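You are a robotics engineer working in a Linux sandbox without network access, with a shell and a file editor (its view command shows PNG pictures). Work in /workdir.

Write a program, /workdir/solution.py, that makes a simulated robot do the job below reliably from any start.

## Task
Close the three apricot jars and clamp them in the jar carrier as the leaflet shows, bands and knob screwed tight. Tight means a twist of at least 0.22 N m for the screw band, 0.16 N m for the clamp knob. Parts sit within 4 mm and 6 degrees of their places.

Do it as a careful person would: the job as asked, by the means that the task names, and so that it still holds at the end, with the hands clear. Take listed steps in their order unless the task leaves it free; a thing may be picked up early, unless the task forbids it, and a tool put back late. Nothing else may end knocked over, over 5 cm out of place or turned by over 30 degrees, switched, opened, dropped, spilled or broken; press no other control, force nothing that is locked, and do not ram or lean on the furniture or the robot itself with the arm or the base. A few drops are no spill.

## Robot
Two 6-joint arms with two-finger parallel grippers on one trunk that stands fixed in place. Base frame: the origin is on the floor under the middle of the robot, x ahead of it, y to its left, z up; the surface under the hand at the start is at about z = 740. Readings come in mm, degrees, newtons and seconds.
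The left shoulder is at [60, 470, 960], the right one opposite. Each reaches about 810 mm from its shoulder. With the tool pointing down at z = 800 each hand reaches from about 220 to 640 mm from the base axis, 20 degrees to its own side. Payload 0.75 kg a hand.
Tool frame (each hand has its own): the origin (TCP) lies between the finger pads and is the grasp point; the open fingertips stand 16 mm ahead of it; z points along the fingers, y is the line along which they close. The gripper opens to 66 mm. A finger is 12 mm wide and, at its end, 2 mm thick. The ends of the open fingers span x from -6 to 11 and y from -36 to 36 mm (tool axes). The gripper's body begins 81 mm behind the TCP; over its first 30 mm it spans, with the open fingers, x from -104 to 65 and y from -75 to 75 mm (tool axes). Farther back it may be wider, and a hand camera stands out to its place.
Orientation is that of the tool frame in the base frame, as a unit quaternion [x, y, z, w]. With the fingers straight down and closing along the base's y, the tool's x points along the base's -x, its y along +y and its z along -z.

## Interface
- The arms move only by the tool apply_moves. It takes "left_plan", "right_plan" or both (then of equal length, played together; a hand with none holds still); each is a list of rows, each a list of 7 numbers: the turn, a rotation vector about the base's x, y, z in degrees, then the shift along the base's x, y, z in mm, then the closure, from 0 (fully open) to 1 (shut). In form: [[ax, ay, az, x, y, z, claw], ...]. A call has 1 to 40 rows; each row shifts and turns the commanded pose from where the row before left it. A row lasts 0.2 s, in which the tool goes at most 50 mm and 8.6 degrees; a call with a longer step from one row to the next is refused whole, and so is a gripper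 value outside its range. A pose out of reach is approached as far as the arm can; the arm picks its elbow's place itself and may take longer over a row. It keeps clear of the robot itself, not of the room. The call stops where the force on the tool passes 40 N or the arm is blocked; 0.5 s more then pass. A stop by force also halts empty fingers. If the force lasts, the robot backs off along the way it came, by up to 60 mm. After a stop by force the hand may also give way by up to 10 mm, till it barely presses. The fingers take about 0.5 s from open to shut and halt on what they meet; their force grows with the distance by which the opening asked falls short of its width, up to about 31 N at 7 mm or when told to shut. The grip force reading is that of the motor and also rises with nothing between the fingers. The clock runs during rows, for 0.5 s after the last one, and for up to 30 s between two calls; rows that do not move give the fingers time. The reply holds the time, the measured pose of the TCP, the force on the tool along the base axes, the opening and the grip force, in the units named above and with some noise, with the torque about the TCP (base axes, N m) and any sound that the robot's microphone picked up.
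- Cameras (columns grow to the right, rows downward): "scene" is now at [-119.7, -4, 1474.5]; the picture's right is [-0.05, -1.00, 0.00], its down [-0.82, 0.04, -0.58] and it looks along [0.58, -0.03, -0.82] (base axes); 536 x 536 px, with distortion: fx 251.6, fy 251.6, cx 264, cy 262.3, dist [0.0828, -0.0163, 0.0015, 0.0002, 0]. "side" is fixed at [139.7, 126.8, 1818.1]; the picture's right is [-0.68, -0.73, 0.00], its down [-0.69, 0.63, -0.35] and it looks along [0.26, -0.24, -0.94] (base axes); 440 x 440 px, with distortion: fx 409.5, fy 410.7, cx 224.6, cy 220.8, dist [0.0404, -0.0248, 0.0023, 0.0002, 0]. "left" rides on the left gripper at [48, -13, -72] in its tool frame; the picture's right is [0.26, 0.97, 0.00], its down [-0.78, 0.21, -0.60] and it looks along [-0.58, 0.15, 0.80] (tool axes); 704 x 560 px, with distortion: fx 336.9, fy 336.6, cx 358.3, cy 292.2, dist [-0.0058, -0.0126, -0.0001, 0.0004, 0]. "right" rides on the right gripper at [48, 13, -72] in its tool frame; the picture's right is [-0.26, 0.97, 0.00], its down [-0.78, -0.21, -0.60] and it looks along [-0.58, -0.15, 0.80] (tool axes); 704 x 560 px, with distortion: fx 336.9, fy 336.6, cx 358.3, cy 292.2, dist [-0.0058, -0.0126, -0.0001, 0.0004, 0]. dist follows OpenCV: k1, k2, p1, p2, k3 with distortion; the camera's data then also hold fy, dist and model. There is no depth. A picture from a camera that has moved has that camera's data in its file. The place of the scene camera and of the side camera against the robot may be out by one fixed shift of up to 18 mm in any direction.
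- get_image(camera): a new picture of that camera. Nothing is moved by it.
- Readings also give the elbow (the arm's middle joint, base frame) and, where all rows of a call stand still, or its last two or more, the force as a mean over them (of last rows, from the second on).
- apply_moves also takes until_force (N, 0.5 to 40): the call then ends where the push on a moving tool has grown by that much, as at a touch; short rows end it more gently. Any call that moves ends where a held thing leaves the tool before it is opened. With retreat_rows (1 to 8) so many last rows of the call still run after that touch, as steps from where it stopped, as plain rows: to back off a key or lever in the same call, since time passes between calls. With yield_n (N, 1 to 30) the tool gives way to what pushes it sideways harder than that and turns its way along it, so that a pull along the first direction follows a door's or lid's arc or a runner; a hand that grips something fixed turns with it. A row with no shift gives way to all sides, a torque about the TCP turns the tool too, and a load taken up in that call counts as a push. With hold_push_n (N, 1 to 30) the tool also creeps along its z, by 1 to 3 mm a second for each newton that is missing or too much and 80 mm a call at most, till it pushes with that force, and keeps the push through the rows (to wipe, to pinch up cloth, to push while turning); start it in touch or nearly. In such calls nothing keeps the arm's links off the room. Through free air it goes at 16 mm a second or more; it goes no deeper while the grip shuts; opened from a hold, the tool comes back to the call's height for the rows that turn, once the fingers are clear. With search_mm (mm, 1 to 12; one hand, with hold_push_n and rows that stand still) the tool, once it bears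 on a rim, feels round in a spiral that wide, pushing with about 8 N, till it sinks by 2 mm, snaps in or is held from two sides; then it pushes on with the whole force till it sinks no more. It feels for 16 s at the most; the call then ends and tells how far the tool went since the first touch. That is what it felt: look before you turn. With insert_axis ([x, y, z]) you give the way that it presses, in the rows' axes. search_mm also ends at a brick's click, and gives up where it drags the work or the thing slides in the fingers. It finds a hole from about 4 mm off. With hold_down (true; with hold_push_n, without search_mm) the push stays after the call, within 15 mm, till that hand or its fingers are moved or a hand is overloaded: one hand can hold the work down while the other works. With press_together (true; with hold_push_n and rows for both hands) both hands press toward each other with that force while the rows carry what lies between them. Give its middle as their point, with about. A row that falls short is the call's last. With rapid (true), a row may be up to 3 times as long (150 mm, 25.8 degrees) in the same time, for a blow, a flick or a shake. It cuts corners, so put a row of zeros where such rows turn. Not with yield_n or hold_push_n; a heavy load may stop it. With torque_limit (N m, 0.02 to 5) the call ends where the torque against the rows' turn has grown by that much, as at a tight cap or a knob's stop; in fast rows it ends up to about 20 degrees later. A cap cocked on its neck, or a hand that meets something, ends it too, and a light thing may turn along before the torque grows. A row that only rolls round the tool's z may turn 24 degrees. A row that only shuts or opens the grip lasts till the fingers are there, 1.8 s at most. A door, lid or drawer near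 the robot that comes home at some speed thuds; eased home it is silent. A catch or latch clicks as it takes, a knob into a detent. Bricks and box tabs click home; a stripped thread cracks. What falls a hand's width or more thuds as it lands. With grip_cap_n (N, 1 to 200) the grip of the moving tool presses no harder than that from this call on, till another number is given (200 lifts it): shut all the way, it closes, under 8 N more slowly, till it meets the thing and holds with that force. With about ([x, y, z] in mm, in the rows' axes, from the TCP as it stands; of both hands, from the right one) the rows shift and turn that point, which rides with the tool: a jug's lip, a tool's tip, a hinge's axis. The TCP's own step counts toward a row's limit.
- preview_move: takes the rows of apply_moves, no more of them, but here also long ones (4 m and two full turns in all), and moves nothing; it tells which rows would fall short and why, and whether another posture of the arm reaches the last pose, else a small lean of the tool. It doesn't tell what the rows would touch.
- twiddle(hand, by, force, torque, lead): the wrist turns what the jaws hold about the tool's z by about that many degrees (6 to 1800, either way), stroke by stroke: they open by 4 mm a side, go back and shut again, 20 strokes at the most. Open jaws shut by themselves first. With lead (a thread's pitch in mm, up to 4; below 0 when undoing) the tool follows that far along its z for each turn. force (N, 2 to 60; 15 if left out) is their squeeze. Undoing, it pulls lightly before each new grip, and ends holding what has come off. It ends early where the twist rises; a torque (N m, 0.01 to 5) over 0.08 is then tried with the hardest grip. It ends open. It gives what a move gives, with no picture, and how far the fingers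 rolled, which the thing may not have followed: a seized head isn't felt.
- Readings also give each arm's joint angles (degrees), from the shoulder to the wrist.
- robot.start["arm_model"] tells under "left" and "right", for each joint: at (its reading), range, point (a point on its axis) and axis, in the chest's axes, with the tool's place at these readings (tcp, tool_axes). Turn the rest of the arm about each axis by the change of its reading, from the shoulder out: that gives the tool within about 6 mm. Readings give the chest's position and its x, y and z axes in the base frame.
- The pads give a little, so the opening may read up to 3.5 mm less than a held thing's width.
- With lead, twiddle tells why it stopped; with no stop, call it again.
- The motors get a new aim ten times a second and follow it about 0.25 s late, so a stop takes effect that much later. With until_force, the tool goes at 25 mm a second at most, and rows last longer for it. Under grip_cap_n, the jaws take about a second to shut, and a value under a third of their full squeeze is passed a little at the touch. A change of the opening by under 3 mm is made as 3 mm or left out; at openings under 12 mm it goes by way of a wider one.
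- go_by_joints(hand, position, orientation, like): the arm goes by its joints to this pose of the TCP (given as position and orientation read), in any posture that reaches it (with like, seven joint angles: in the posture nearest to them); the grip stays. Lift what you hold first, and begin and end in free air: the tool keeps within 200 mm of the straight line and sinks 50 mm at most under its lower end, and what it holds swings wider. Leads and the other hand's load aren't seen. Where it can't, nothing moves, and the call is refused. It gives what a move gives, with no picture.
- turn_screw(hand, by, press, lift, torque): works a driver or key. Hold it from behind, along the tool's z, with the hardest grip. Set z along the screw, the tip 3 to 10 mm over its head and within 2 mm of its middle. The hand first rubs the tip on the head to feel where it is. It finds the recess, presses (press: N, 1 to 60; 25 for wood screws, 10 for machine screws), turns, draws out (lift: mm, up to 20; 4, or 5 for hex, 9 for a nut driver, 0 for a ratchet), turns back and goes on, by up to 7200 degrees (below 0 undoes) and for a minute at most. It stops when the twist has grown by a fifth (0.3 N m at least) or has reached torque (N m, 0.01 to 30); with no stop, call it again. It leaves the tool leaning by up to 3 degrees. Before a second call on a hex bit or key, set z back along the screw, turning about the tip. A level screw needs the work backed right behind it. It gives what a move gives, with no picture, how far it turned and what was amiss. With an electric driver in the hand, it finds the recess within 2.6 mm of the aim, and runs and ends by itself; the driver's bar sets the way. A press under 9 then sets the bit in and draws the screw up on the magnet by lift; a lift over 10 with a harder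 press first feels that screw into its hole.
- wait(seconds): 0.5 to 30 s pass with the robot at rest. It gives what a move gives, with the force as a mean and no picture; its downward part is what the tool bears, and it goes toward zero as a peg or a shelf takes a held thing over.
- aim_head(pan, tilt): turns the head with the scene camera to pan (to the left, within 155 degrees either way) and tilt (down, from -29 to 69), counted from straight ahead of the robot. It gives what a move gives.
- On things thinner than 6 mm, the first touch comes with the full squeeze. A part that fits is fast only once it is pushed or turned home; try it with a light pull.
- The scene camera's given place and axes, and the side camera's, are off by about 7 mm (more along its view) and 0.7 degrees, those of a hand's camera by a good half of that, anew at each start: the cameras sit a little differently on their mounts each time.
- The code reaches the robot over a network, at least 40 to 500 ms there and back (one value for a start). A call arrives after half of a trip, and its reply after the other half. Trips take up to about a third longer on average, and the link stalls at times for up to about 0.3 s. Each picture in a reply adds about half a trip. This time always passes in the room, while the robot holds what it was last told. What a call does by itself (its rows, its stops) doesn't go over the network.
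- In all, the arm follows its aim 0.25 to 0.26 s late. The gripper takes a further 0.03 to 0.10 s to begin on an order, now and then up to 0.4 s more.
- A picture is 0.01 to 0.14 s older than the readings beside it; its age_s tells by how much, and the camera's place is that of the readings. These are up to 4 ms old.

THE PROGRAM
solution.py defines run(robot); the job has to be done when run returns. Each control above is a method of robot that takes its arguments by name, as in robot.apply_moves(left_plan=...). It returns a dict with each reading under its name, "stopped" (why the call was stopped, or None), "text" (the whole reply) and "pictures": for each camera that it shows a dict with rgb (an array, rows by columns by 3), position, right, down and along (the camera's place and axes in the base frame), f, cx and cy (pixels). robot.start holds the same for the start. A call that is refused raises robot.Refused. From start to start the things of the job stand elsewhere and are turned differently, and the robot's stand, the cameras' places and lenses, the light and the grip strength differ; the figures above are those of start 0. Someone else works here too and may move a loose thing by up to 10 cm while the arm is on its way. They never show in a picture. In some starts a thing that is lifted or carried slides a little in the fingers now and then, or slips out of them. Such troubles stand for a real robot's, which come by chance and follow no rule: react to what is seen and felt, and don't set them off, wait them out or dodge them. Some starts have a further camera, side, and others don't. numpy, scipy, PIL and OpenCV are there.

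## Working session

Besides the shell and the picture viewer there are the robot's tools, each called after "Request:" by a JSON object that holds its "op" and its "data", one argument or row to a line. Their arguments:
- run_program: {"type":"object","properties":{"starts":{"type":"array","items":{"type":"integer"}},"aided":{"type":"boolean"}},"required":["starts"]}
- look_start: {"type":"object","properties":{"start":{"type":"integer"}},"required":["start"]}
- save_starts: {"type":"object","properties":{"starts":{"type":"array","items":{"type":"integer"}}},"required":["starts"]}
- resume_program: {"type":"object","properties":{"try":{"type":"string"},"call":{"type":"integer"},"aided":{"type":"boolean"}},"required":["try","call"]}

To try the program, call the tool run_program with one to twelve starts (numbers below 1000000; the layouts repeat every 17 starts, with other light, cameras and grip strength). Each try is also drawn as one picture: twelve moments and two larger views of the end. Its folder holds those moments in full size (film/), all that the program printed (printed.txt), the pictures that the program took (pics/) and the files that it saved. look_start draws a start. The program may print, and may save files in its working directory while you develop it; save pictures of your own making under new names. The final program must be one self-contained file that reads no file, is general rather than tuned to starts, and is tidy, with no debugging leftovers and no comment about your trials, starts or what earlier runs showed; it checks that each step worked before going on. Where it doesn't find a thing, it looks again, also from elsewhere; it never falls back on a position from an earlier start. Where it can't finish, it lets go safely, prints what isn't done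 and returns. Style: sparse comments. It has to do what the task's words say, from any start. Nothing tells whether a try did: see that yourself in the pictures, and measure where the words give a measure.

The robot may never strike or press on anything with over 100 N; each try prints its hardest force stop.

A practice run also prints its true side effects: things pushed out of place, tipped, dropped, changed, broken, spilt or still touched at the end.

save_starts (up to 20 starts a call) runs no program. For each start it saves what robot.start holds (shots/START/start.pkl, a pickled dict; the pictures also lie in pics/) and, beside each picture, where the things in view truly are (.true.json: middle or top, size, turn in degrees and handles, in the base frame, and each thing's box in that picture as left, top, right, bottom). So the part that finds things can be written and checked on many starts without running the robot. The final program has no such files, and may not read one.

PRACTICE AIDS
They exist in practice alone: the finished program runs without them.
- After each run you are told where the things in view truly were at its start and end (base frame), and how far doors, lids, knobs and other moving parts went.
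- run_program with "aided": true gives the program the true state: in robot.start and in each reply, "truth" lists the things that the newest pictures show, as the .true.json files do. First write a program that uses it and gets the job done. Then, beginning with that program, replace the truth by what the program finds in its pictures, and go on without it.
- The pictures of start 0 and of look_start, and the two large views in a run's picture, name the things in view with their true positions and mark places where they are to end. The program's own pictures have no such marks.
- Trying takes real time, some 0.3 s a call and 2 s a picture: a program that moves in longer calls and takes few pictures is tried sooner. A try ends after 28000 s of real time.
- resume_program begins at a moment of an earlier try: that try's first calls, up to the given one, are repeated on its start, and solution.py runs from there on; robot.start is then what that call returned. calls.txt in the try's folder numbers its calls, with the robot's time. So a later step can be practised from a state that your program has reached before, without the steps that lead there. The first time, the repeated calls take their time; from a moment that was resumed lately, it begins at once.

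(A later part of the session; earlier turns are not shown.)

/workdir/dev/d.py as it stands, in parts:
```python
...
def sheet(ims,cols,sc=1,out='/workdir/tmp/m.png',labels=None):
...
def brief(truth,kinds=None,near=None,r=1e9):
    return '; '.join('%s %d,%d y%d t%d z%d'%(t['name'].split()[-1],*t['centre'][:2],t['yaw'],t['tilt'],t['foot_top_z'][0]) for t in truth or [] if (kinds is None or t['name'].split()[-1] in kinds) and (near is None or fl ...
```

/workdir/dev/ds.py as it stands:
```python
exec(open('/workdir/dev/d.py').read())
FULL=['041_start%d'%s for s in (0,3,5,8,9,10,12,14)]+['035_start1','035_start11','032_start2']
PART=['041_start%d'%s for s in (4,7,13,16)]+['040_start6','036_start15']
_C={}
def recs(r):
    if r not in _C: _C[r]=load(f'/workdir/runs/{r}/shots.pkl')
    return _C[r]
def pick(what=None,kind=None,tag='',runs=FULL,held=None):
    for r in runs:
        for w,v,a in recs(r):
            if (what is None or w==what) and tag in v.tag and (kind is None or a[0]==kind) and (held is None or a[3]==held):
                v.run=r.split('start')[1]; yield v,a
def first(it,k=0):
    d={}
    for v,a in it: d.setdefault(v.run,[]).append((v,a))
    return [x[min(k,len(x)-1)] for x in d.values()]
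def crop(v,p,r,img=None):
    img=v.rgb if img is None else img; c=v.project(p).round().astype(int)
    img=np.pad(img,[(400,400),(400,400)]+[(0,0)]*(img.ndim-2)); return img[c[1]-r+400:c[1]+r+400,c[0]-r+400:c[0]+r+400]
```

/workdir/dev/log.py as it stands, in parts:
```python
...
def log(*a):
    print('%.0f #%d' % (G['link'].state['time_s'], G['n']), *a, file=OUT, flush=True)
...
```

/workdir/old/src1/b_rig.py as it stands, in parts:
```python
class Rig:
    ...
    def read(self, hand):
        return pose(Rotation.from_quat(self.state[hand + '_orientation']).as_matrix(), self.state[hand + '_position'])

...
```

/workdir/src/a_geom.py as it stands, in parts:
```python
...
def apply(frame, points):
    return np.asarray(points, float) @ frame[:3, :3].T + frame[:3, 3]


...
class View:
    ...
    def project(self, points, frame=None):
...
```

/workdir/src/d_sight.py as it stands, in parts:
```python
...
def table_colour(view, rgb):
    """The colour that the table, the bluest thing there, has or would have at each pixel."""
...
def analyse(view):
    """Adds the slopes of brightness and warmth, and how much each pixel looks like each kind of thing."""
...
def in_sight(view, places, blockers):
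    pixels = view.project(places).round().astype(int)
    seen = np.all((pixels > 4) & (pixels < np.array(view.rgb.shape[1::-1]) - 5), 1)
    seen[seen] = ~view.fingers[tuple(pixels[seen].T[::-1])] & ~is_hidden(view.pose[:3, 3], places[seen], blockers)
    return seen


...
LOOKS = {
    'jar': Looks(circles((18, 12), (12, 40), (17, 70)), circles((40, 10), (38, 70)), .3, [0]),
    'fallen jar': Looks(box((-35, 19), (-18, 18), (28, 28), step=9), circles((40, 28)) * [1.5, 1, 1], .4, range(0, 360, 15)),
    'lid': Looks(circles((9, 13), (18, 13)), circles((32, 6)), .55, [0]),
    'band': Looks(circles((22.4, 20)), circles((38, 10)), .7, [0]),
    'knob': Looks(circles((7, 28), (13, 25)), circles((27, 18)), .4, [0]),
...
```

Request:
{"op": "run_program", "data": {
  "starts": [1,2,6,11,15,4,7,13,16,17,22,27],
  "aided": true
}}

```text
start 1: the program ran to its end; ended at 2362 s after 1093 calls; force stops 0; side effects: none; picture: runs/042_start1/film.png
truly, at the start (base frame, mm): jar carrier middle [381.0, 81.0, 806.0], turned 179.0 degrees; apricot jar middle [601.0, 226.0, 785.0], turned 12.0 degrees; sealing lid middle [315.0, -170.0, 746.0], turned -38.0 degrees; apricot jar middle [589.0, 130.0, 785.0], turned 116.0 degrees; sealing lid middle [436.0, -132.0, 746.0], turned 67.0 degrees; apricot jar middle [313.0, 347.0, 785.0], turned -158.0 degrees; sealing lid middle [455.0, -387.0, 746.0], turned -39.0 degrees; clamp star middle [546.0, 546.0, 748.0], turned -45.0 degrees; screw band middle [564.0, 42.0, 750.0], turned 89.0 degrees; screw band middle [582.0, -99.0, 750.0], turned 81.0 degrees; screw band middle [555.0, -250.0, 750.0], turned 28.0 degrees; clamp knob middle [689.0, 196.0, 754.0], turned 178.0 degrees
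truly, at the end (base frame, mm): jar carrier middle [304.0, -2.0, 806.0], turned 149.0 degrees; apricot jar middle [278.0, 44.0, 793.0], turned -30.0 degrees; sealing lid middle [356.0, -2.0, 838.0], turned -89.0 degrees; apricot jar middle [277.0, -45.0, 793.0], turned 29.0 degrees; sealing lid middle [277.0, -45.0, 838.0], turned 85.0 degrees; apricot jar middle [355.0, -3.0, 793.0], turned -134.0 degrees; sealing lid middle [279.0, 44.0, 838.0], turned 68.0 degrees; clamp star middle [320.0, -2.0, 856.0], turned -91.0 degrees; screw band middle [277.0, -45.0, 838.0], turned 171.0 degrees; screw band middle [278.0, 44.0, 838.0], turned -33.0 degrees; screw band middle [355.0, -3.0, 838.0], turned -174.0 degrees; clamp knob middle [304.0, -2.0, 879.0], turned 151.0 degrees
setting on jar 2: the jar is not where it was
The jars are closed and clamped.

start 2: the program ran to its end; ended at 2188 s after 1047 calls; force stops 0; side effects: none; picture: runs/042_start2/film.png
truly, at the start (base frame, mm): jar carrier middle [322.0, -8.0, 806.0], turned -107.0 degrees; apricot jar middle [558.0, 253.0, 785.0], turned -51.0 degrees; sealing lid middle [456.0, -439.0, 746.0], turned 53.0 degrees; apricot jar middle [416.0, 312.0, 785.0], turned -140.0 degrees; sealing lid middle [655.0, -175.0, 746.0], turned -157.0 degrees; apricot jar middle [520.0, 368.0, 785.0], turned -161.0 degrees; sealing lid middle [302.0, -317.0, 746.0], turned -44.0 degrees; clamp star middle [592.0, 21.0, 748.0], turned 115.0 degrees; screw band middle [539.0, -178.0, 750.0], turned 121.0 degrees; screw band middle [724.0, -322.0, 750.0], turned 127.0 degrees; screw band middle [457.0, -276.0, 750.0], turned -89.0 degrees; clamp knob middle [661.0, -418.0, 754.0], turned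 -81.0 degrees
truly, at the end (base frame, mm): jar carrier middle [303.0, 0.0, 806.0], turned -90.0 degrees; apricot jar middle [276.0, -45.0, 793.0], turned -148.0 degrees; sealing lid middle [277.0, 45.0, 838.0], turned 167.0 degrees; apricot jar middle [354.0, -1.0, 793.0], turned -118.0 degrees; sealing lid middle [277.0, -44.0, 838.0], turned -127.0 degrees; apricot jar middle [277.0, 44.0, 793.0], turned 150.0 degrees; sealing lid middle [354.0, 0.0, 838.0], turned -80.0 degrees; clamp star middle [295.0, -14.0, 856.0], turned 152.0 degrees; screw band middle [277.0, 44.0, 838.0], turned 12.0 degrees; screw band middle [276.0, -45.0, 838.0], turned -18.0 degrees; screw band middle [354.0, -1.0, 838.0], turned 47.0 degrees; clamp knob middle [303.0, 0.0, 879.0], turned -14.0 degrees
setting on the knob: the knob is not held as it should be
The jars are closed and clamped.

start 6: the program did not end by itself; ended at 83 s after 62 calls; force stops 0; side effects: none; picture: runs/042_start6/film.png
truly, at the start (base frame, mm): jar carrier middle [561.0, 22.0, 806.0], turned 5.0 degrees; apricot jar middle [366.0, -20.0, 785.0], turned 44.0 degrees; sealing lid middle [458.0, -175.0, 746.0], turned -53.0 degrees; apricot jar middle [322.0, 296.0, 785.0], turned -109.0 degrees; sealing lid middle [601.0, -405.0, 746.0], turned 178.0 degrees; apricot jar middle [323.0, 117.0, 785.0], turned 144.0 degrees; sealing lid middle [500.0, -384.0, 746.0], turned -14.0 degrees; clamp star middle [563.0, 255.0, 748.0], turned 174.0 degrees; screw band middle [455.0, -299.0, 750.0], turned 158.0 degrees; screw band middle [574.0, -334.0, 750.0], turned -1.0 degrees; screw band middle [697.0, -123.0, 750.0], turned -162.0 degrees; clamp knob middle [548.0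, -189.0, 754.0], turned 81.0 degrees
truly, at the end (base frame, mm): jar carrier middle [561.0, 22.0, 806.0], turned 5.0 degrees; apricot jar middle [366.0, -20.0, 785.0], turned 44.0 degrees; sealing lid middle [458.0, -175.0, 746.0], turned -53.0 degrees; apricot jar middle [322.0, 296.0, 785.0], turned -109.0 degrees; sealing lid middle [601.0, -405.0, 746.0], turned 178.0 degrees; apricot jar middle [323.0, 117.0, 785.0], turned 144.0 degrees; sealing lid middle [500.0, -384.0, 746.0], turned -14.0 degrees; clamp star middle [563.0, 255.0, 748.0], turned 174.0 degrees; screw band middle [455.0, -299.0, 750.0], turned 158.0 degrees; screw band middle [574.0, -334.0, 750.0], turned -1.0 degrees; screw band middle [697.0, -123.0, 750.0], turned -162.0 degrees; clamp knob middle [548.0, -189.0, 754.0], turned 81.0 degrees; leaflet middle [859.0, 94.0, 873.0], turned -90.0 degrees

start 11: the program ran to its end; ended at 1052 s after 574 calls; force stops 0; side effects: none; picture: runs/042_start11/film.png
truly, at the start (base frame, mm): jar carrier middle [370.0, -37.0, 806.0], turned -1.0 degrees; apricot jar middle [310.0, 117.0, 785.0], turned -105.0 degrees; sealing lid middle [572.0, -172.0, 746.0], turned 144.0 degrees; apricot jar middle [451.0, 306.0, 785.0], turned 177.0 degrees; sealing lid middle [454.0, -594.0, 746.0], turned -112.0 degrees; apricot jar middle [656.0, -72.0, 785.0], turned 136.0 degrees; sealing lid middle [651.0, -184.0, 746.0], turned 66.0 degrees; clamp star middle [579.0, 113.0, 748.0], turned -152.0 degrees; screw band middle [497.0, -261.0, 750.0], turned 29.0 degrees; screw band middle [599.0, -347.0, 750.0], turned -89.0 degrees; screw band middle [670.0, -268.0, 750.0], turned -15.0 degrees; clamp knob middle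 [486.0, -493.0, 754.0], turned -31.0 degrees
truly, at the end (base frame, mm): jar carrier middle [299.0, -6.0, 806.0], turned 30.0 degrees; apricot jar middle [352.0, -6.0, 793.0], turned -50.0 degrees; sealing lid middle [435.0, -126.0, 747.0], turned 155.0 degrees; apricot jar middle [274.0, 39.0, 793.0], turned 140.0 degrees; sealing lid middle [352.0, -6.0, 838.0], turned -95.0 degrees; apricot jar middle [273.0, -50.0, 793.0], turned 163.0 degrees; sealing lid middle [651.0, -184.0, 746.0], turned 66.0 degrees; clamp star middle [579.0, 113.0, 748.0], turned -152.0 degrees; screw band middle [497.0, -261.0, 750.0], turned 29.0 degrees; screw band middle [599.0, -347.0, 750.0], turned -89.0 degrees; screw band middle [670.0, -268.0, 750.0], turned -15.0 degrees; clamp knob middle [486.0, -493.0, 754.0], turned -31.0 degrees
setting on lid 2: the lid is not held as it should be
setting on lid 2: the lid is not held as it should be
setting on lid 2: the lid is not held as it should be
setting on lid 2: the lid is not held as it should be
Not done: setting on lid 2, setting on lid 3, setting on band 1, setting on band 2, setting on band 3, tightening band 1, tightening band 2, tightening band 3, setting on the star, setting on the knob, tightening the knob

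start 15: the program ran to its end; ended at 2033 s after 1023 calls; force stops 0; side effects: none; picture: runs/042_start15/film.png
truly, at the start (base frame, mm): jar carrier middle [523.0, 38.0, 806.0], turned -96.0 degrees; apricot jar middle [356.0, 238.0, 785.0], turned -41.0 degrees; sealing lid middle [585.0, -249.0, 746.0], turned 97.0 degrees; apricot jar middle [403.0, 387.0, 785.0], turned -146.0 degrees; sealing lid middle [345.0, 34.0, 746.0], turned 98.0 degrees; apricot jar middle [392.0, 502.0, 785.0], turned 45.0 degrees; sealing lid middle [584.0, -349.0, 746.0], turned -75.0 degrees; clamp star middle [560.0, 291.0, 748.0], turned -88.0 degrees; screw band middle [598.0, -149.0, 750.0], turned 10.0 degrees; screw band middle [425.0, -180.0, 750.0], turned 156.0 degrees; screw band middle [368.0, -346.0, 750.0], turned -63.0 degrees; clamp knob middle [675.0, -104.0, 754.0], turned 118.0 degrees
truly, at the end (base frame, mm): jar carrier middle [303.0, -1.0, 806.0], turned -89.0 degrees; apricot jar middle [277.0, -46.0, 793.0], turned -122.0 degrees; sealing lid middle [277.0, -45.0, 838.0], turned 133.0 degrees; apricot jar middle [276.0, 44.0, 793.0], turned 166.0 degrees; sealing lid middle [355.0, -1.0, 838.0], turned 154.0 degrees; apricot jar middle [355.0, -2.0, 793.0], turned 38.0 degrees; sealing lid middle [277.0, 44.0, 838.0], turned 32.0 degrees; clamp star middle [320.0, -1.0, 856.0], turned -90.0 degrees; screw band middle [277.0, -46.0, 838.0], turned -144.0 degrees; screw band middle [276.0, 44.0, 838.0], turned 40.0 degrees; screw band middle [355.0, -2.0, 838.0], turned 81.0 degrees; clamp knob middle [303.0, -1.0, 879.0], turned 157.0 degrees
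The jars are closed and clamped.

start 4: the program ran to its end; ended at 867 s after 547 calls; force stops 0; side effects: none; picture: runs/042_start4/film.png
truly, at the start (base frame, mm): jar carrier middle [517.0, -49.0, 806.0], turned -90.0 degrees; apricot jar middle [354.0, 79.0, 785.0], turned 174.0 degrees; sealing lid middle [539.0, -216.0, 746.0], turned -152.0 degrees; apricot jar middle [397.0, 437.0, 785.0], turned -177.0 degrees; sealing lid middle [266.0, -298.0, 746.0], turned -37.0 degrees; apricot jar middle [389.0, 290.0, 785.0], turned 22.0 degrees; sealing lid middle [628.0, -343.0, 746.0], turned 10.0 degrees; clamp star middle [602.0, 182.0, 748.0], turned -118.0 degrees; screw band middle [363.0, -265.0, 750.0], turned 88.0 degrees; screw band middle [334.0, -4.0, 750.0], turned -178.0 degrees; screw band middle [443.0, -279.0, 750.0], turned -67.0 degrees; clamp knob middle [552.0, -417.0, 754.0], turned -14.0 degrees
truly, at the end (base frame, mm): jar carrier middle [306.0, -1.0, 806.0], turned -91.0 degrees; apricot jar middle [280.0, -46.0, 793.0], turned 106.0 degrees; sealing lid middle [539.0, -216.0, 746.0], turned -152.0 degrees; apricot jar middle [359.0, -3.0, 793.0], turned -172.0 degrees; sealing lid middle [410.0, -131.0, 747.0], turned -40.0 degrees; apricot jar middle [282.0, 44.0, 793.0], turned -10.0 degrees; sealing lid middle [628.0, -343.0, 746.0], turned 10.0 degrees; clamp star middle [602.0, 182.0, 748.0], turned -118.0 degrees; screw band middle [363.0, -265.0, 750.0], turned 88.0 degrees; screw band middle [367.0, -397.0, 750.0], turned 137.0 degrees; screw band middle [443.0, -279.0, 750.0], turned -67.0 degrees; clamp knob middle [552.0, -417.0, 754.0], turned -14.0 degrees
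setting on lid 1: the lid is not held as it should be
setting on lid 1: the lid is not held as it should be
setting on lid 1: the lid is not held as it should be
setting on lid 1: the right arm was stopped in row 7 (right hand): the held thing left the tool
Not done: setting on lid 1, setting on lid 2, setting on lid 3, setting on band 1, setting on band 2, setting on band 3, tightening band 1, tightening band 2, tightening band 3, setting on the star, setting on the knob, tightening the knob

start 7: the program ran to its end; ended at 762 s after 427 calls; force stops 0; side effects: none; picture: runs/042_start7/film.png
truly, at the start (base frame, mm): jar carrier middle [373.0, 74.0, 806.0], turned -170.0 degrees; apricot jar middle [584.0, -99.0, 785.0], turned 145.0 degrees; sealing lid middle [364.0, -316.0, 746.0], turned -46.0 degrees; apricot jar middle [520.0, 427.0, 785.0], turned -141.0 degrees; sealing lid middle [505.0, -258.0, 746.0], turned 54.0 degrees; apricot jar middle [401.0, 225.0, 785.0], turned 77.0 degrees; sealing lid middle [523.0, -476.0, 746.0], turned -85.0 degrees; clamp star middle [650.0, 139.0, 748.0], turned -177.0 degrees; screw band middle [389.0, -95.0, 750.0], turned 171.0 degrees; screw band middle [636.0, -243.0, 750.0], turned 153.0 degrees; screw band middle [529.0, -386.0, 750.0], turned 160.0 degrees; clamp knob middle [315.0, -166.0, 754.0], turned 117.0 degrees
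truly, at the end (base frame, mm): jar carrier middle [306.0, 2.0, 806.0], turned 151.0 degrees; apricot jar middle [651.0, -120.0, 768.0], turned 72.0 degrees; sealing lid middle [364.0, -316.0, 746.0], turned -46.0 degrees; apricot jar middle [280.0, 46.0, 793.0], turned 165.0 degrees; sealing lid middle [505.0, -258.0, 746.0], turned 54.0 degrees; apricot jar middle [359.0, 2.0, 793.0], turned 113.0 degrees; sealing lid middle [523.0, -476.0, 746.0], turned -85.0 degrees; clamp star middle [650.0, 139.0, 748.0], turned -177.0 degrees; screw band middle [444.0, -117.0, 750.0], turned 165.0 degrees; screw band middle [636.0, -243.0, 750.0], turned 153.0 degrees; screw band middle [529.0, -386.0, 750.0], turned 160.0 degrees; clamp knob middle [315.0, -166.0, 754.0], turned 117.0 degrees
setting up the carrier: the left arm was stopped in row 8 (left hand): the held thing left the tool
setting on jar 3: the right arm was stopped in row 8 (right hand): the held thing left the tool
setting on jar 3: the fallen jar is out of reach
setting on jar 3: the fallen jar is out of reach
setting on jar 3: the fallen jar is out of reach
Not done: setting on jar 3, setting on lid 1, setting on lid 2, setting on lid 3, setting on band 1, setting on band 2, setting on band 3, tightening band 1, tightening band 2, tightening band 3, setting on the star, setting on the knob, tightening the knob

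start 13: the program ran to its end; ended at 2084 s after 970 calls; force stops 0; side effects: none; picture: runs/042_start13/film.png
truly, at the start (base frame, mm): jar carrier middle [574.0, 80.0, 806.0], turned -78.0 degrees; apricot jar middle [375.0, 134.0, 785.0], turned 30.0 degrees; sealing lid middle [426.0, 236.0, 746.0], turned -154.0 degrees; apricot jar middle [260.0, 304.0, 785.0], turned -6.0 degrees; sealing lid middle [652.0, -87.0, 746.0], turned -68.0 degrees; apricot jar middle [535.0, 578.0, 785.0], turned -50.0 degrees; sealing lid middle [690.0, -174.0, 746.0], turned 169.0 degrees; clamp star middle [647.0, 342.0, 748.0], turned -5.0 degrees; screw band middle [314.0, -294.0, 750.0], turned 20.0 degrees; screw band middle [546.0, -218.0, 750.0], turned -178.0 degrees; screw band middle [407.0, -92.0, 750.0], turned 99.0 degrees; clamp knob middle [536.0, -354.0, 754.0], turned -89.0 degrees
truly, at the end (base frame, mm): jar carrier middle [298.0, 2.0, 806.0], turned -89.0 degrees; apricot jar middle [272.0, 47.0, 793.0], turned 12.0 degrees; sealing lid middle [350.0, 2.0, 838.0], turned -120.0 degrees; apricot jar middle [350.0, 2.0, 793.0], turned 34.0 degrees; sealing lid middle [274.0, -43.0, 838.0], turned -40.0 degrees; apricot jar middle [273.0, -44.0, 793.0], turned -178.0 degrees; sealing lid middle [272.0, 48.0, 838.0], turned -98.0 degrees; clamp star middle [314.0, 2.0, 856.0], turned -89.0 degrees; screw band middle [350.0, 2.0, 838.0], turned 162.0 degrees; screw band middle [273.0, -44.0, 838.0], turned 32.0 degrees; screw band middle [272.0, 47.0, 838.0], turned 33.0 degrees; clamp knob middle [298.0, 2.0, 879.0], turned -131.0 degrees
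The jars are closed and clamped.

start 16: the program ran to its end; ended at 1161 s after 626 calls; force stops 0; side effects: none; picture: runs/042_start16/film.png
truly, at the start (base frame, mm): jar carrier middle [392.0, 41.0, 806.0], turned 31.0 degrees; apricot jar middle [648.0, 174.0, 785.0], turned 48.0 degrees; sealing lid middle [647.0, -217.0, 746.0], turned 65.0 degrees; apricot jar middle [470.0, 274.0, 785.0], turned 1.0 degrees; sealing lid middle [647.0, -336.0, 746.0], turned -169.0 degrees; apricot jar middle [265.0, 211.0, 785.0], turned 169.0 degrees; sealing lid middle [346.0, -147.0, 746.0], turned 161.0 degrees; clamp star middle [563.0, 442.0, 748.0], turned 31.0 degrees; screw band middle [324.0, -276.0, 750.0], turned -166.0 degrees; screw band middle [414.0, -274.0, 750.0], turned -62.0 degrees; screw band middle [602.0, -103.0, 750.0], turned 162.0 degrees; clamp knob middle [550.0, 21.0, 754.0], turned -1.0 degrees
truly, at the end (base frame, mm): jar carrier middle [297.0, 1.0, 806.0], turned 30.0 degrees; apricot jar middle [271.0, -45.0, 793.0], turned -42.0 degrees; sealing lid middle [647.0, -217.0, 746.0], turned 65.0 degrees; apricot jar middle [271.0, 45.0, 793.0], turned -34.0 degrees; sealing lid middle [407.0, -145.0, 747.0], turned -137.0 degrees; apricot jar middle [350.0, 1.0, 793.0], turned -140.0 degrees; sealing lid middle [350.0, 2.0, 838.0], turned 113.0 degrees; clamp star middle [563.0, 442.0, 748.0], turned 31.0 degrees; screw band middle [324.0, -276.0, 750.0], turned -166.0 degrees; screw band middle [414.0, -274.0, 750.0], turned -62.0 degrees; screw band middle [602.0, -103.0, 750.0], turned 162.0 degrees; clamp knob middle [550.0, 21.0, 754.0], turned -1.0 degrees
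setting on jar 3: the jar is not where it was
setting on lid 2: the lid is not held as it should be
setting on lid 2: the lid is not held as it should be
setting on lid 2: the lid is not held as it should be
setting on lid 2: the lid is not held as it should be
Not done: setting on lid 2, setting on lid 3, setting on band 1, setting on band 2, setting on band 3, tightening band 1, tightening band 2, tightening band 3, setting on the star, setting on the knob, tightening the knob

start 17: the program ran to its end; ended at 2261 s after 1096 calls; force stops 0; side effects: none; picture: runs/042_start17/film.png
truly, at the start (base frame, mm): jar carrier middle [488.0, -92.0, 806.0], turned -84.0 degrees; apricot jar middle [564.0, -260.0, 785.0], turned -97.0 degrees; sealing lid middle [640.0, -57.0, 746.0], turned -25.0 degrees; apricot jar middle [448.0, 80.0, 785.0], turned -76.0 degrees; sealing lid middle [265.0, -424.0, 746.0], turned -162.0 degrees; apricot jar middle [380.0, 371.0, 785.0], turned 120.0 degrees; sealing lid middle [738.0, -309.0, 746.0], turned 24.0 degrees; clamp star middle [528.0, 243.0, 748.0], turned 94.0 degrees; screw band middle [475.0, -589.0, 750.0], turned -55.0 degrees; screw band middle [331.0, -330.0, 750.0], turned 1.0 degrees; screw band middle [543.0, -344.0, 750.0], turned -71.0 degrees; clamp knob middle [454.0, -346.0, 754.0], turned -42.0 degrees
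truly, at the end (base frame, mm): jar carrier middle [303.0, 2.0, 806.0], turned -91.0 degrees; apricot jar middle [278.0, 47.0, 793.0], turned 1.0 degrees; sealing lid middle [276.0, -42.0, 838.0], turned -1.0 degrees; apricot jar middle [276.0, -42.0, 793.0], turned -151.0 degrees; sealing lid middle [355.0, 3.0, 838.0], turned -175.0 degrees; apricot jar middle [355.0, 2.0, 793.0], turned 132.0 degrees; sealing lid middle [278.0, 47.0, 838.0], turned 130.0 degrees; clamp star middle [295.0, 17.0, 856.0], turned 29.0 degrees; screw band middle [278.0, 47.0, 838.0], turned -114.0 degrees; screw band middle [355.0, 2.0, 838.0], turned 148.0 degrees; screw band middle [276.0, -42.0, 838.0], turned 151.0 degrees; clamp knob middle [303.0, 2.0, 879.0], turned 173.0 degrees
setting on lid 2: the lid is not held as it should be
The jars are closed and clamped.

start 22: the program ran to its end; ended at 2046 s after 958 calls; force stops 0; side effects: none; picture: runs/042_start22/film.png
truly, at the start (base frame, mm): jar carrier middle [577.0, 112.0, 806.0], turned 66.0 degrees; apricot jar middle [337.0, 467.0, 785.0], turned -132.0 degrees; sealing lid middle [450.0, -72.0, 746.0], turned -22.0 degrees; apricot jar middle [367.0, 336.0, 785.0], turned 13.0 degrees; sealing lid middle [393.0, 185.0, 746.0], turned 74.0 degrees; apricot jar middle [283.0, 122.0, 785.0], turned 30.0 degrees; sealing lid middle [515.0, -342.0, 746.0], turned -110.0 degrees; clamp star middle [607.0, 500.0, 748.0], turned -122.0 degrees; screw band middle [608.0, -271.0, 750.0], turned 3.0 degrees; screw band middle [437.0, -222.0, 750.0], turned 125.0 degrees; screw band middle [287.0, -252.0, 750.0], turned -164.0 degrees; clamp knob middle [608.0, -58.0, 754.0], turned -127.0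 degrees
truly, at the end (base frame, mm): jar carrier middle [304.0, -6.0, 806.0], turned 28.0 degrees; apricot jar middle [355.0, -7.0, 793.0], turned -135.0 degrees; sealing lid middle [276.0, -48.0, 838.0], turned 19.0 degrees; apricot jar middle [279.0, 41.0, 793.0], turned -20.0 degrees; sealing lid middle [356.0, -7.0, 838.0], turned 113.0 degrees; apricot jar middle [275.0, -49.0, 793.0], turned -40.0 degrees; sealing lid middle [279.0, 42.0, 838.0], turned -6.0 degrees; clamp star middle [296.0, -19.0, 856.0], turned 147.0 degrees; screw band middle [275.0, -49.0, 838.0], turned -158.0 degrees; screw band middle [279.0, 41.0, 838.0], turned 25.0 degrees; screw band middle [355.0, -7.0, 838.0], turned -34.0 degrees; clamp knob middle [304.0, -6.0, 879.0], turned -100.0 degrees
The jars are closed and clamped.

start 27: the program did not end by itself; ended at 117 s after 50 calls; force stops 0; side effects: none; picture: runs/042_start27/film.png
truly, at the start (base frame, mm): jar carrier middle [477.0, -185.0, 806.0], turned 27.0 degrees; apricot jar middle [433.0, 23.0, 785.0], turned 83.0 degrees; sealing lid middle [284.0, -346.0, 746.0], turned -36.0 degrees; apricot jar middle [493.0, 243.0, 785.0], turned 31.0 degrees; sealing lid middle [605.0, -565.0, 746.0], turned -82.0 degrees; apricot jar middle [398.0, 130.0, 785.0], turned 137.0 degrees; sealing lid middle [701.0, -182.0, 746.0], turned 22.0 degrees; clamp star middle [569.0, 77.0, 748.0], turned -89.0 degrees; screw band middle [559.0, -421.0, 750.0], turned -8.0 degrees; screw band middle [296.0, -480.0, 750.0], turned -124.0 degrees; screw band middle [679.0, -380.0, 750.0], turned 179.0 degrees; clamp knob middle [726.0, -285.0, 754.0], turned 99.0 degrees
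truly, at the end (base frame, mm): jar carrier middle [477.0, -185.0, 806.0], turned 27.0 degrees; apricot jar middle [433.0, 23.0, 785.0], turned 83.0 degrees; sealing lid middle [284.0, -346.0, 746.0], turned -36.0 degrees; apricot jar middle [493.0, 243.0, 785.0], turned 31.0 degrees; sealing lid middle [605.0, -565.0, 746.0], turned -82.0 degrees; apricot jar middle [398.0, 130.0, 785.0], turned 137.0 degrees; sealing lid middle [701.0, -182.0, 746.0], turned 22.0 degrees; clamp star middle [569.0, 77.0, 748.0], turned -89.0 degrees; screw band middle [559.0, -421.0, 750.0], turned -8.0 degrees; screw band middle [296.0, -480.0, 750.0], turned -124.0 degrees; screw band middle [679.0, -380.0, 750.0], turned 179.0 degrees; clamp knob middle [726.0, -285.0, 754.0], turned 99.0 degrees; leaflet middle [810.0, 90.0, 873.0], turned -86.0 degrees
```

```bash
cd /workdir; free -m; for s in 6 27; do echo "== $s"; ls runs/042_start$s; cat runs/042_start$s/printed.txt | tail -5; tail -3 runs/042_start$s/out.txt; tail -2 runs/042_start$s/calls.txt | cut -c1-200; done; for s in 1 2 11 15 4 7 13 16 17 22; do echo "== $s"; grep -E "NONE|TROUBLE|force|unsettled|short|halving|end cpu" runs/042_start$s/out.txt | cut -c1-150 | head -14; done
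```

```text
               total        used        free      shared  buff/cache   available
Mem:            3984         283        3780          13          88        3701
Swap:              0           0           0
== 6
calls.txt
film
film.png
out.txt
pics
printed.txt
shots.pkl
solution.py
state_0.pkl
43 #14 found [540.    4.1] -26 [[51.7 37.8 36.3 30.7]]
83 #28 q98 0.91
83 #28 cal [13] [561.8  18.9] -145.3
61 82.9 s apply_moves
62 82.9 s get_image
== 27
calls.txt
film
film.png
out.txt
pics
printed.txt
shots.pkl
solution.py
state_0.pkl
89 #21 q98 0.78
89 #21 cal [6] [ 470.4 -173.7] -122.2
89 #21 stock b(560,-406) l(695,-162) l(611,-550) l(282,-336) b(677,-362) k(719,-266) j(419,23) s(527,51) j(483,237) b(296,-471) j(377,130)
49 112.5 s apply_moves
50 116.3 s apply_moves
== 1
387 #60 NONE jar shift/pick/grab [6.7 0. ]
387 #60 TROUBLE setting on jar 2: the jar is not where it was
1618 #167 unsettled r tighten [-0.5 -0.6 -0.7  0.2 -0.1 -0.1] sag [ 0.   0.1 -0.4  0.2  0.1  0.1]
2362 #195 end cpu 71
== 2
684 #95 short , approached as far as the arm can: row 1 (row 1: the arm can't take that pose from this posture; short by 8.0 mm and 2.0 degrees)
1695 #163 NONE knob put_aside/set_down/stand [87.3 29. ]
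1695 #163 TROUBLE setting on the knob: the knob is not held as it should be
2017 #189 unsettled r tighten [ 0.5 -0.2  2.  -0.5  0.2  0.1] sag [ 0.1  0.5 -1.2 -0.1  1.2  0.5]
2188 #190 end cpu 65
== 11
650 #95 NONE lid fetch/shift/pick [97.8 25.7]
650 #95 TROUBLE setting on lid 2: the lid is not held as it should be
773 #117 NONE lid fit/put_on/offer [93.6 10.8]
773 #117 TROUBLE setting on lid 2: the lid is not held as it should be
902 #139 NONE lid fit/put_on/offer [97.8 13.7]
902 #139 TROUBLE setting on lid 2: the lid is not held as it should be
1022 #161 NONE lid fit/put_on/offer [97.8 12.7]
1022 #161 TROUBLE setting on lid 2: the lid is not held as it should be
1052 #163 end cpu 72
== 15
374 #62 unsettled l set_on [-0.3  0.4 -1.   0.2  0.2  0.1] sag [ 0.  -0.2 -0.4  0.   0.2 -0. ]
825 #115 unsettled r set_on [ 0.4  0.7  0.8  0.3 -0.3  0.2] sag [-0.2 -0.5  0.9  0.  -0.7  0.1]
904 #123 unsettled r set_on [ 0.1 -0.4  0.2  0.  -0.2 -0.1] sag [-0.1 -0.2  0.5  0.2 -0.3  0.1]
2033 #170 end cpu 58
== 4
391 #67 unsettled l set_on [ 0.1 -0.3  1.3 -0.5 -0.3 -0. ] sag [-0.  -0.2 -0.3  0.1 -0.1 -0.1]
562 #88 NONE lid fit/pick [97.9 15.4]
562 #88 TROUBLE setting on lid 1: the lid is not held as it should be
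664 #108 NONE lid fit/pick [91.1 22.1]
664 #108 TROUBLE setting on lid 1: the lid is not held as it should be
760 #128 NONE lid fit/pick [93.3 16.4]
760 #128 TROUBLE setting on lid 1: the lid is not held as it should be
860 #147 force 4 fit/pick/rise/move stopped in row 7 (right hand): the held thing left the tool; the commanded pose is now the
860 #147 TROUBLE setting on lid 1: the right arm was stopped in row 7 (right hand): the held thing left the tool
867 #147 end cpu 70
== 7
172 #35 force 4 set_down/travel/rise/move stopped in row 8 (left hand): the held thing left the tool; the commanded pose is now the 
172 #35 TROUBLE setting up the carrier: the left arm was stopped in row 8 (left hand): the held thing left the tool
516 #86 unsettled l set_on [ 0.7 -1.   0.4  0.2  0.2  0. ] sag [-0.  -0.5  0.5 -0.  -0.4 -0.1]
567 #89 force 9 shift/pick/rise/move stopped in row 8 (right hand): the held thing left the tool; the commanded pose is now the
567 #89 TROUBLE setting on jar 3: the right arm was stopped in row 8 (right hand): the held thing left the tool
620 #103 TROUBLE setting on jar 3: the fallen jar is out of reach
682 #117 TROUBLE setting on jar 3: the fallen jar is out of reach
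745 #131 TROUBLE setting on jar 3: the fallen jar is out of reach
762 #131 end cpu 76
== 13
166 #30 short , approached as far as the arm can: row 10 (row 10: the arm can't take that pose from this posture; short by 8.0 mm and 2.0 degrees)
613 #85 short , approached as far as the arm can: row 6 (row 6: the arm can't take that pose from this posture; short by 18.0 mm and 1.0 degrees)
634 #86 short , approached as far as the arm can: row 5 (row 5: the arm can't take that pose from this posture; short by 16.0 mm and 0.0 degrees)
963 #122 unsettled r set_on [ 0.5  0.5  1.5  0.6 -0.4  0.1] sag [-0.2 -0.1  0.3  0.1 -0.4 -0.3]
2084 #164 end cpu 55
== 16
414 #68 NONE jar shift/pick/grab [19.5 10.3]
414 #68 TROUBLE setting on jar 3: the jar is not where it was
757 #114 NONE lid fit/put_on/offer [97.8  0. ]
757 #114 TROUBLE setting on lid 2: the lid is not held as it should be
884 #136 NONE lid fit/put_on/offer [100.   0.]
884 #136 TROUBLE setting on lid 2: the lid is not held as it should be
1007 #158 NONE lid fit/put_on/offer [97.8  0. ]
1007 #158 TROUBLE setting on lid 2: the lid is not held as it should be
1129 #180 NONE lid fit/put_on/offer [97.8  0. ]
1129 #180 TROUBLE setting on lid 2: the lid is not held as it should be
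1161 #182 end cpu 83
== 17
765 #103 NONE lid fit/put_on/offer [95.7 26.6]
765 #103 TROUBLE setting on lid 2: the lid is not held as it should be
1032 #139 unsettled r set_on [-0.4 -0.4 -0.9  0.2 -0.  -0.1] sag [ 0.  -0.  -0.1  0.1  0.   0. ]
2261 #192 end cpu 67
== 22
892 #116 unsettled r set_on [-0.5 -0.6 -2.  -0.6  0.3  0. ] sag [-0.1  0.3  0.   0.1 -0.1 -0.1]
1922 #162 unsettled r tighten [ 1.   1.4  2.7  0.3 -0.3  0.1] sag [ 0.1  0.4 -0.9 -0.3  1.1  0.3]
2046 #163 end cpu 53
```

```bash
cd /workdir; dmesg 2>/dev/null | tail -3; cat > tmp/a.py <<'E'
exec(open('/workdir/dev/ds.py').read())
ims=[];L=[]
np.set_printoptions(precision=2)
for s,n in ((11,95),(11,117),(4,88),(16,114),(17,103),(2,163),(1,60),(16,68)):
    for w,v,a in recs('042_start%d'%s):
        if v.n==n and w=='measure':
            analyse(v); rgb=cv2.GaussianBlur(v.rgb.astype(np.float32),(0,0),.9)+4; rel=np.log(rgb/table_colour(v,rgb))
            P_=apply(a[1],LOOKS[a[0]].own); px=v.project(P_[in_sight(v,P_,[])]).round().astype(int); x=np.median(rel[px[:,1],px[:,0]],0)
            print(s,n,'light %.2f warmth %.2f'%(x.mean(),x[0]-x[2]),brief(v.truth,[a[0]],a[1][:3,3],130),a[1][:2,3].round()); ims.append(v.rgb); L.append('%d %d'%(s,n))
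sheet(ims,4,.5,labels=L)
E
python tmp/a.py
```

```text
11 95 light -0.05 warmth 0.25 lid 571,-173 y144 t0 z907; lid 651,-184 y66 t0 z740 [ 576. -164.]
11 117 light -0.08 warmth 0.20 lid 274,38 y-126 t0 z883; lid 352,-6 y-95 t0 z832 [274.  44.]
4 88 light -0.06 warmth 0.22 lid 265,-295 y-38 t0 z910 [ 264. -295.]
16 114 light -0.27 warmth 0.19 lid 271,48 y-61 t2 z885; lid 350,2 y113 t0 z832 [277.  46.]
17 103 light -0.02 warmth 0.24 lid 356,4 y-174 t0 z832; lid 278,49 y130 t1 z845 [275.  48.]
2 163 light -1.92 warmth 1.08 knob 581,-420 y-81 t2 z762 [ 578. -422.]
1 60 light 0.01 warmth 0.00 jar 652,271 y12 t0 z740; jar 589,130 y116 t0 z740 [599. 228.]
16 68 light 0.06 warmth 0.02 jar 598,149 y48 t0 z740 [656. 171.]
```

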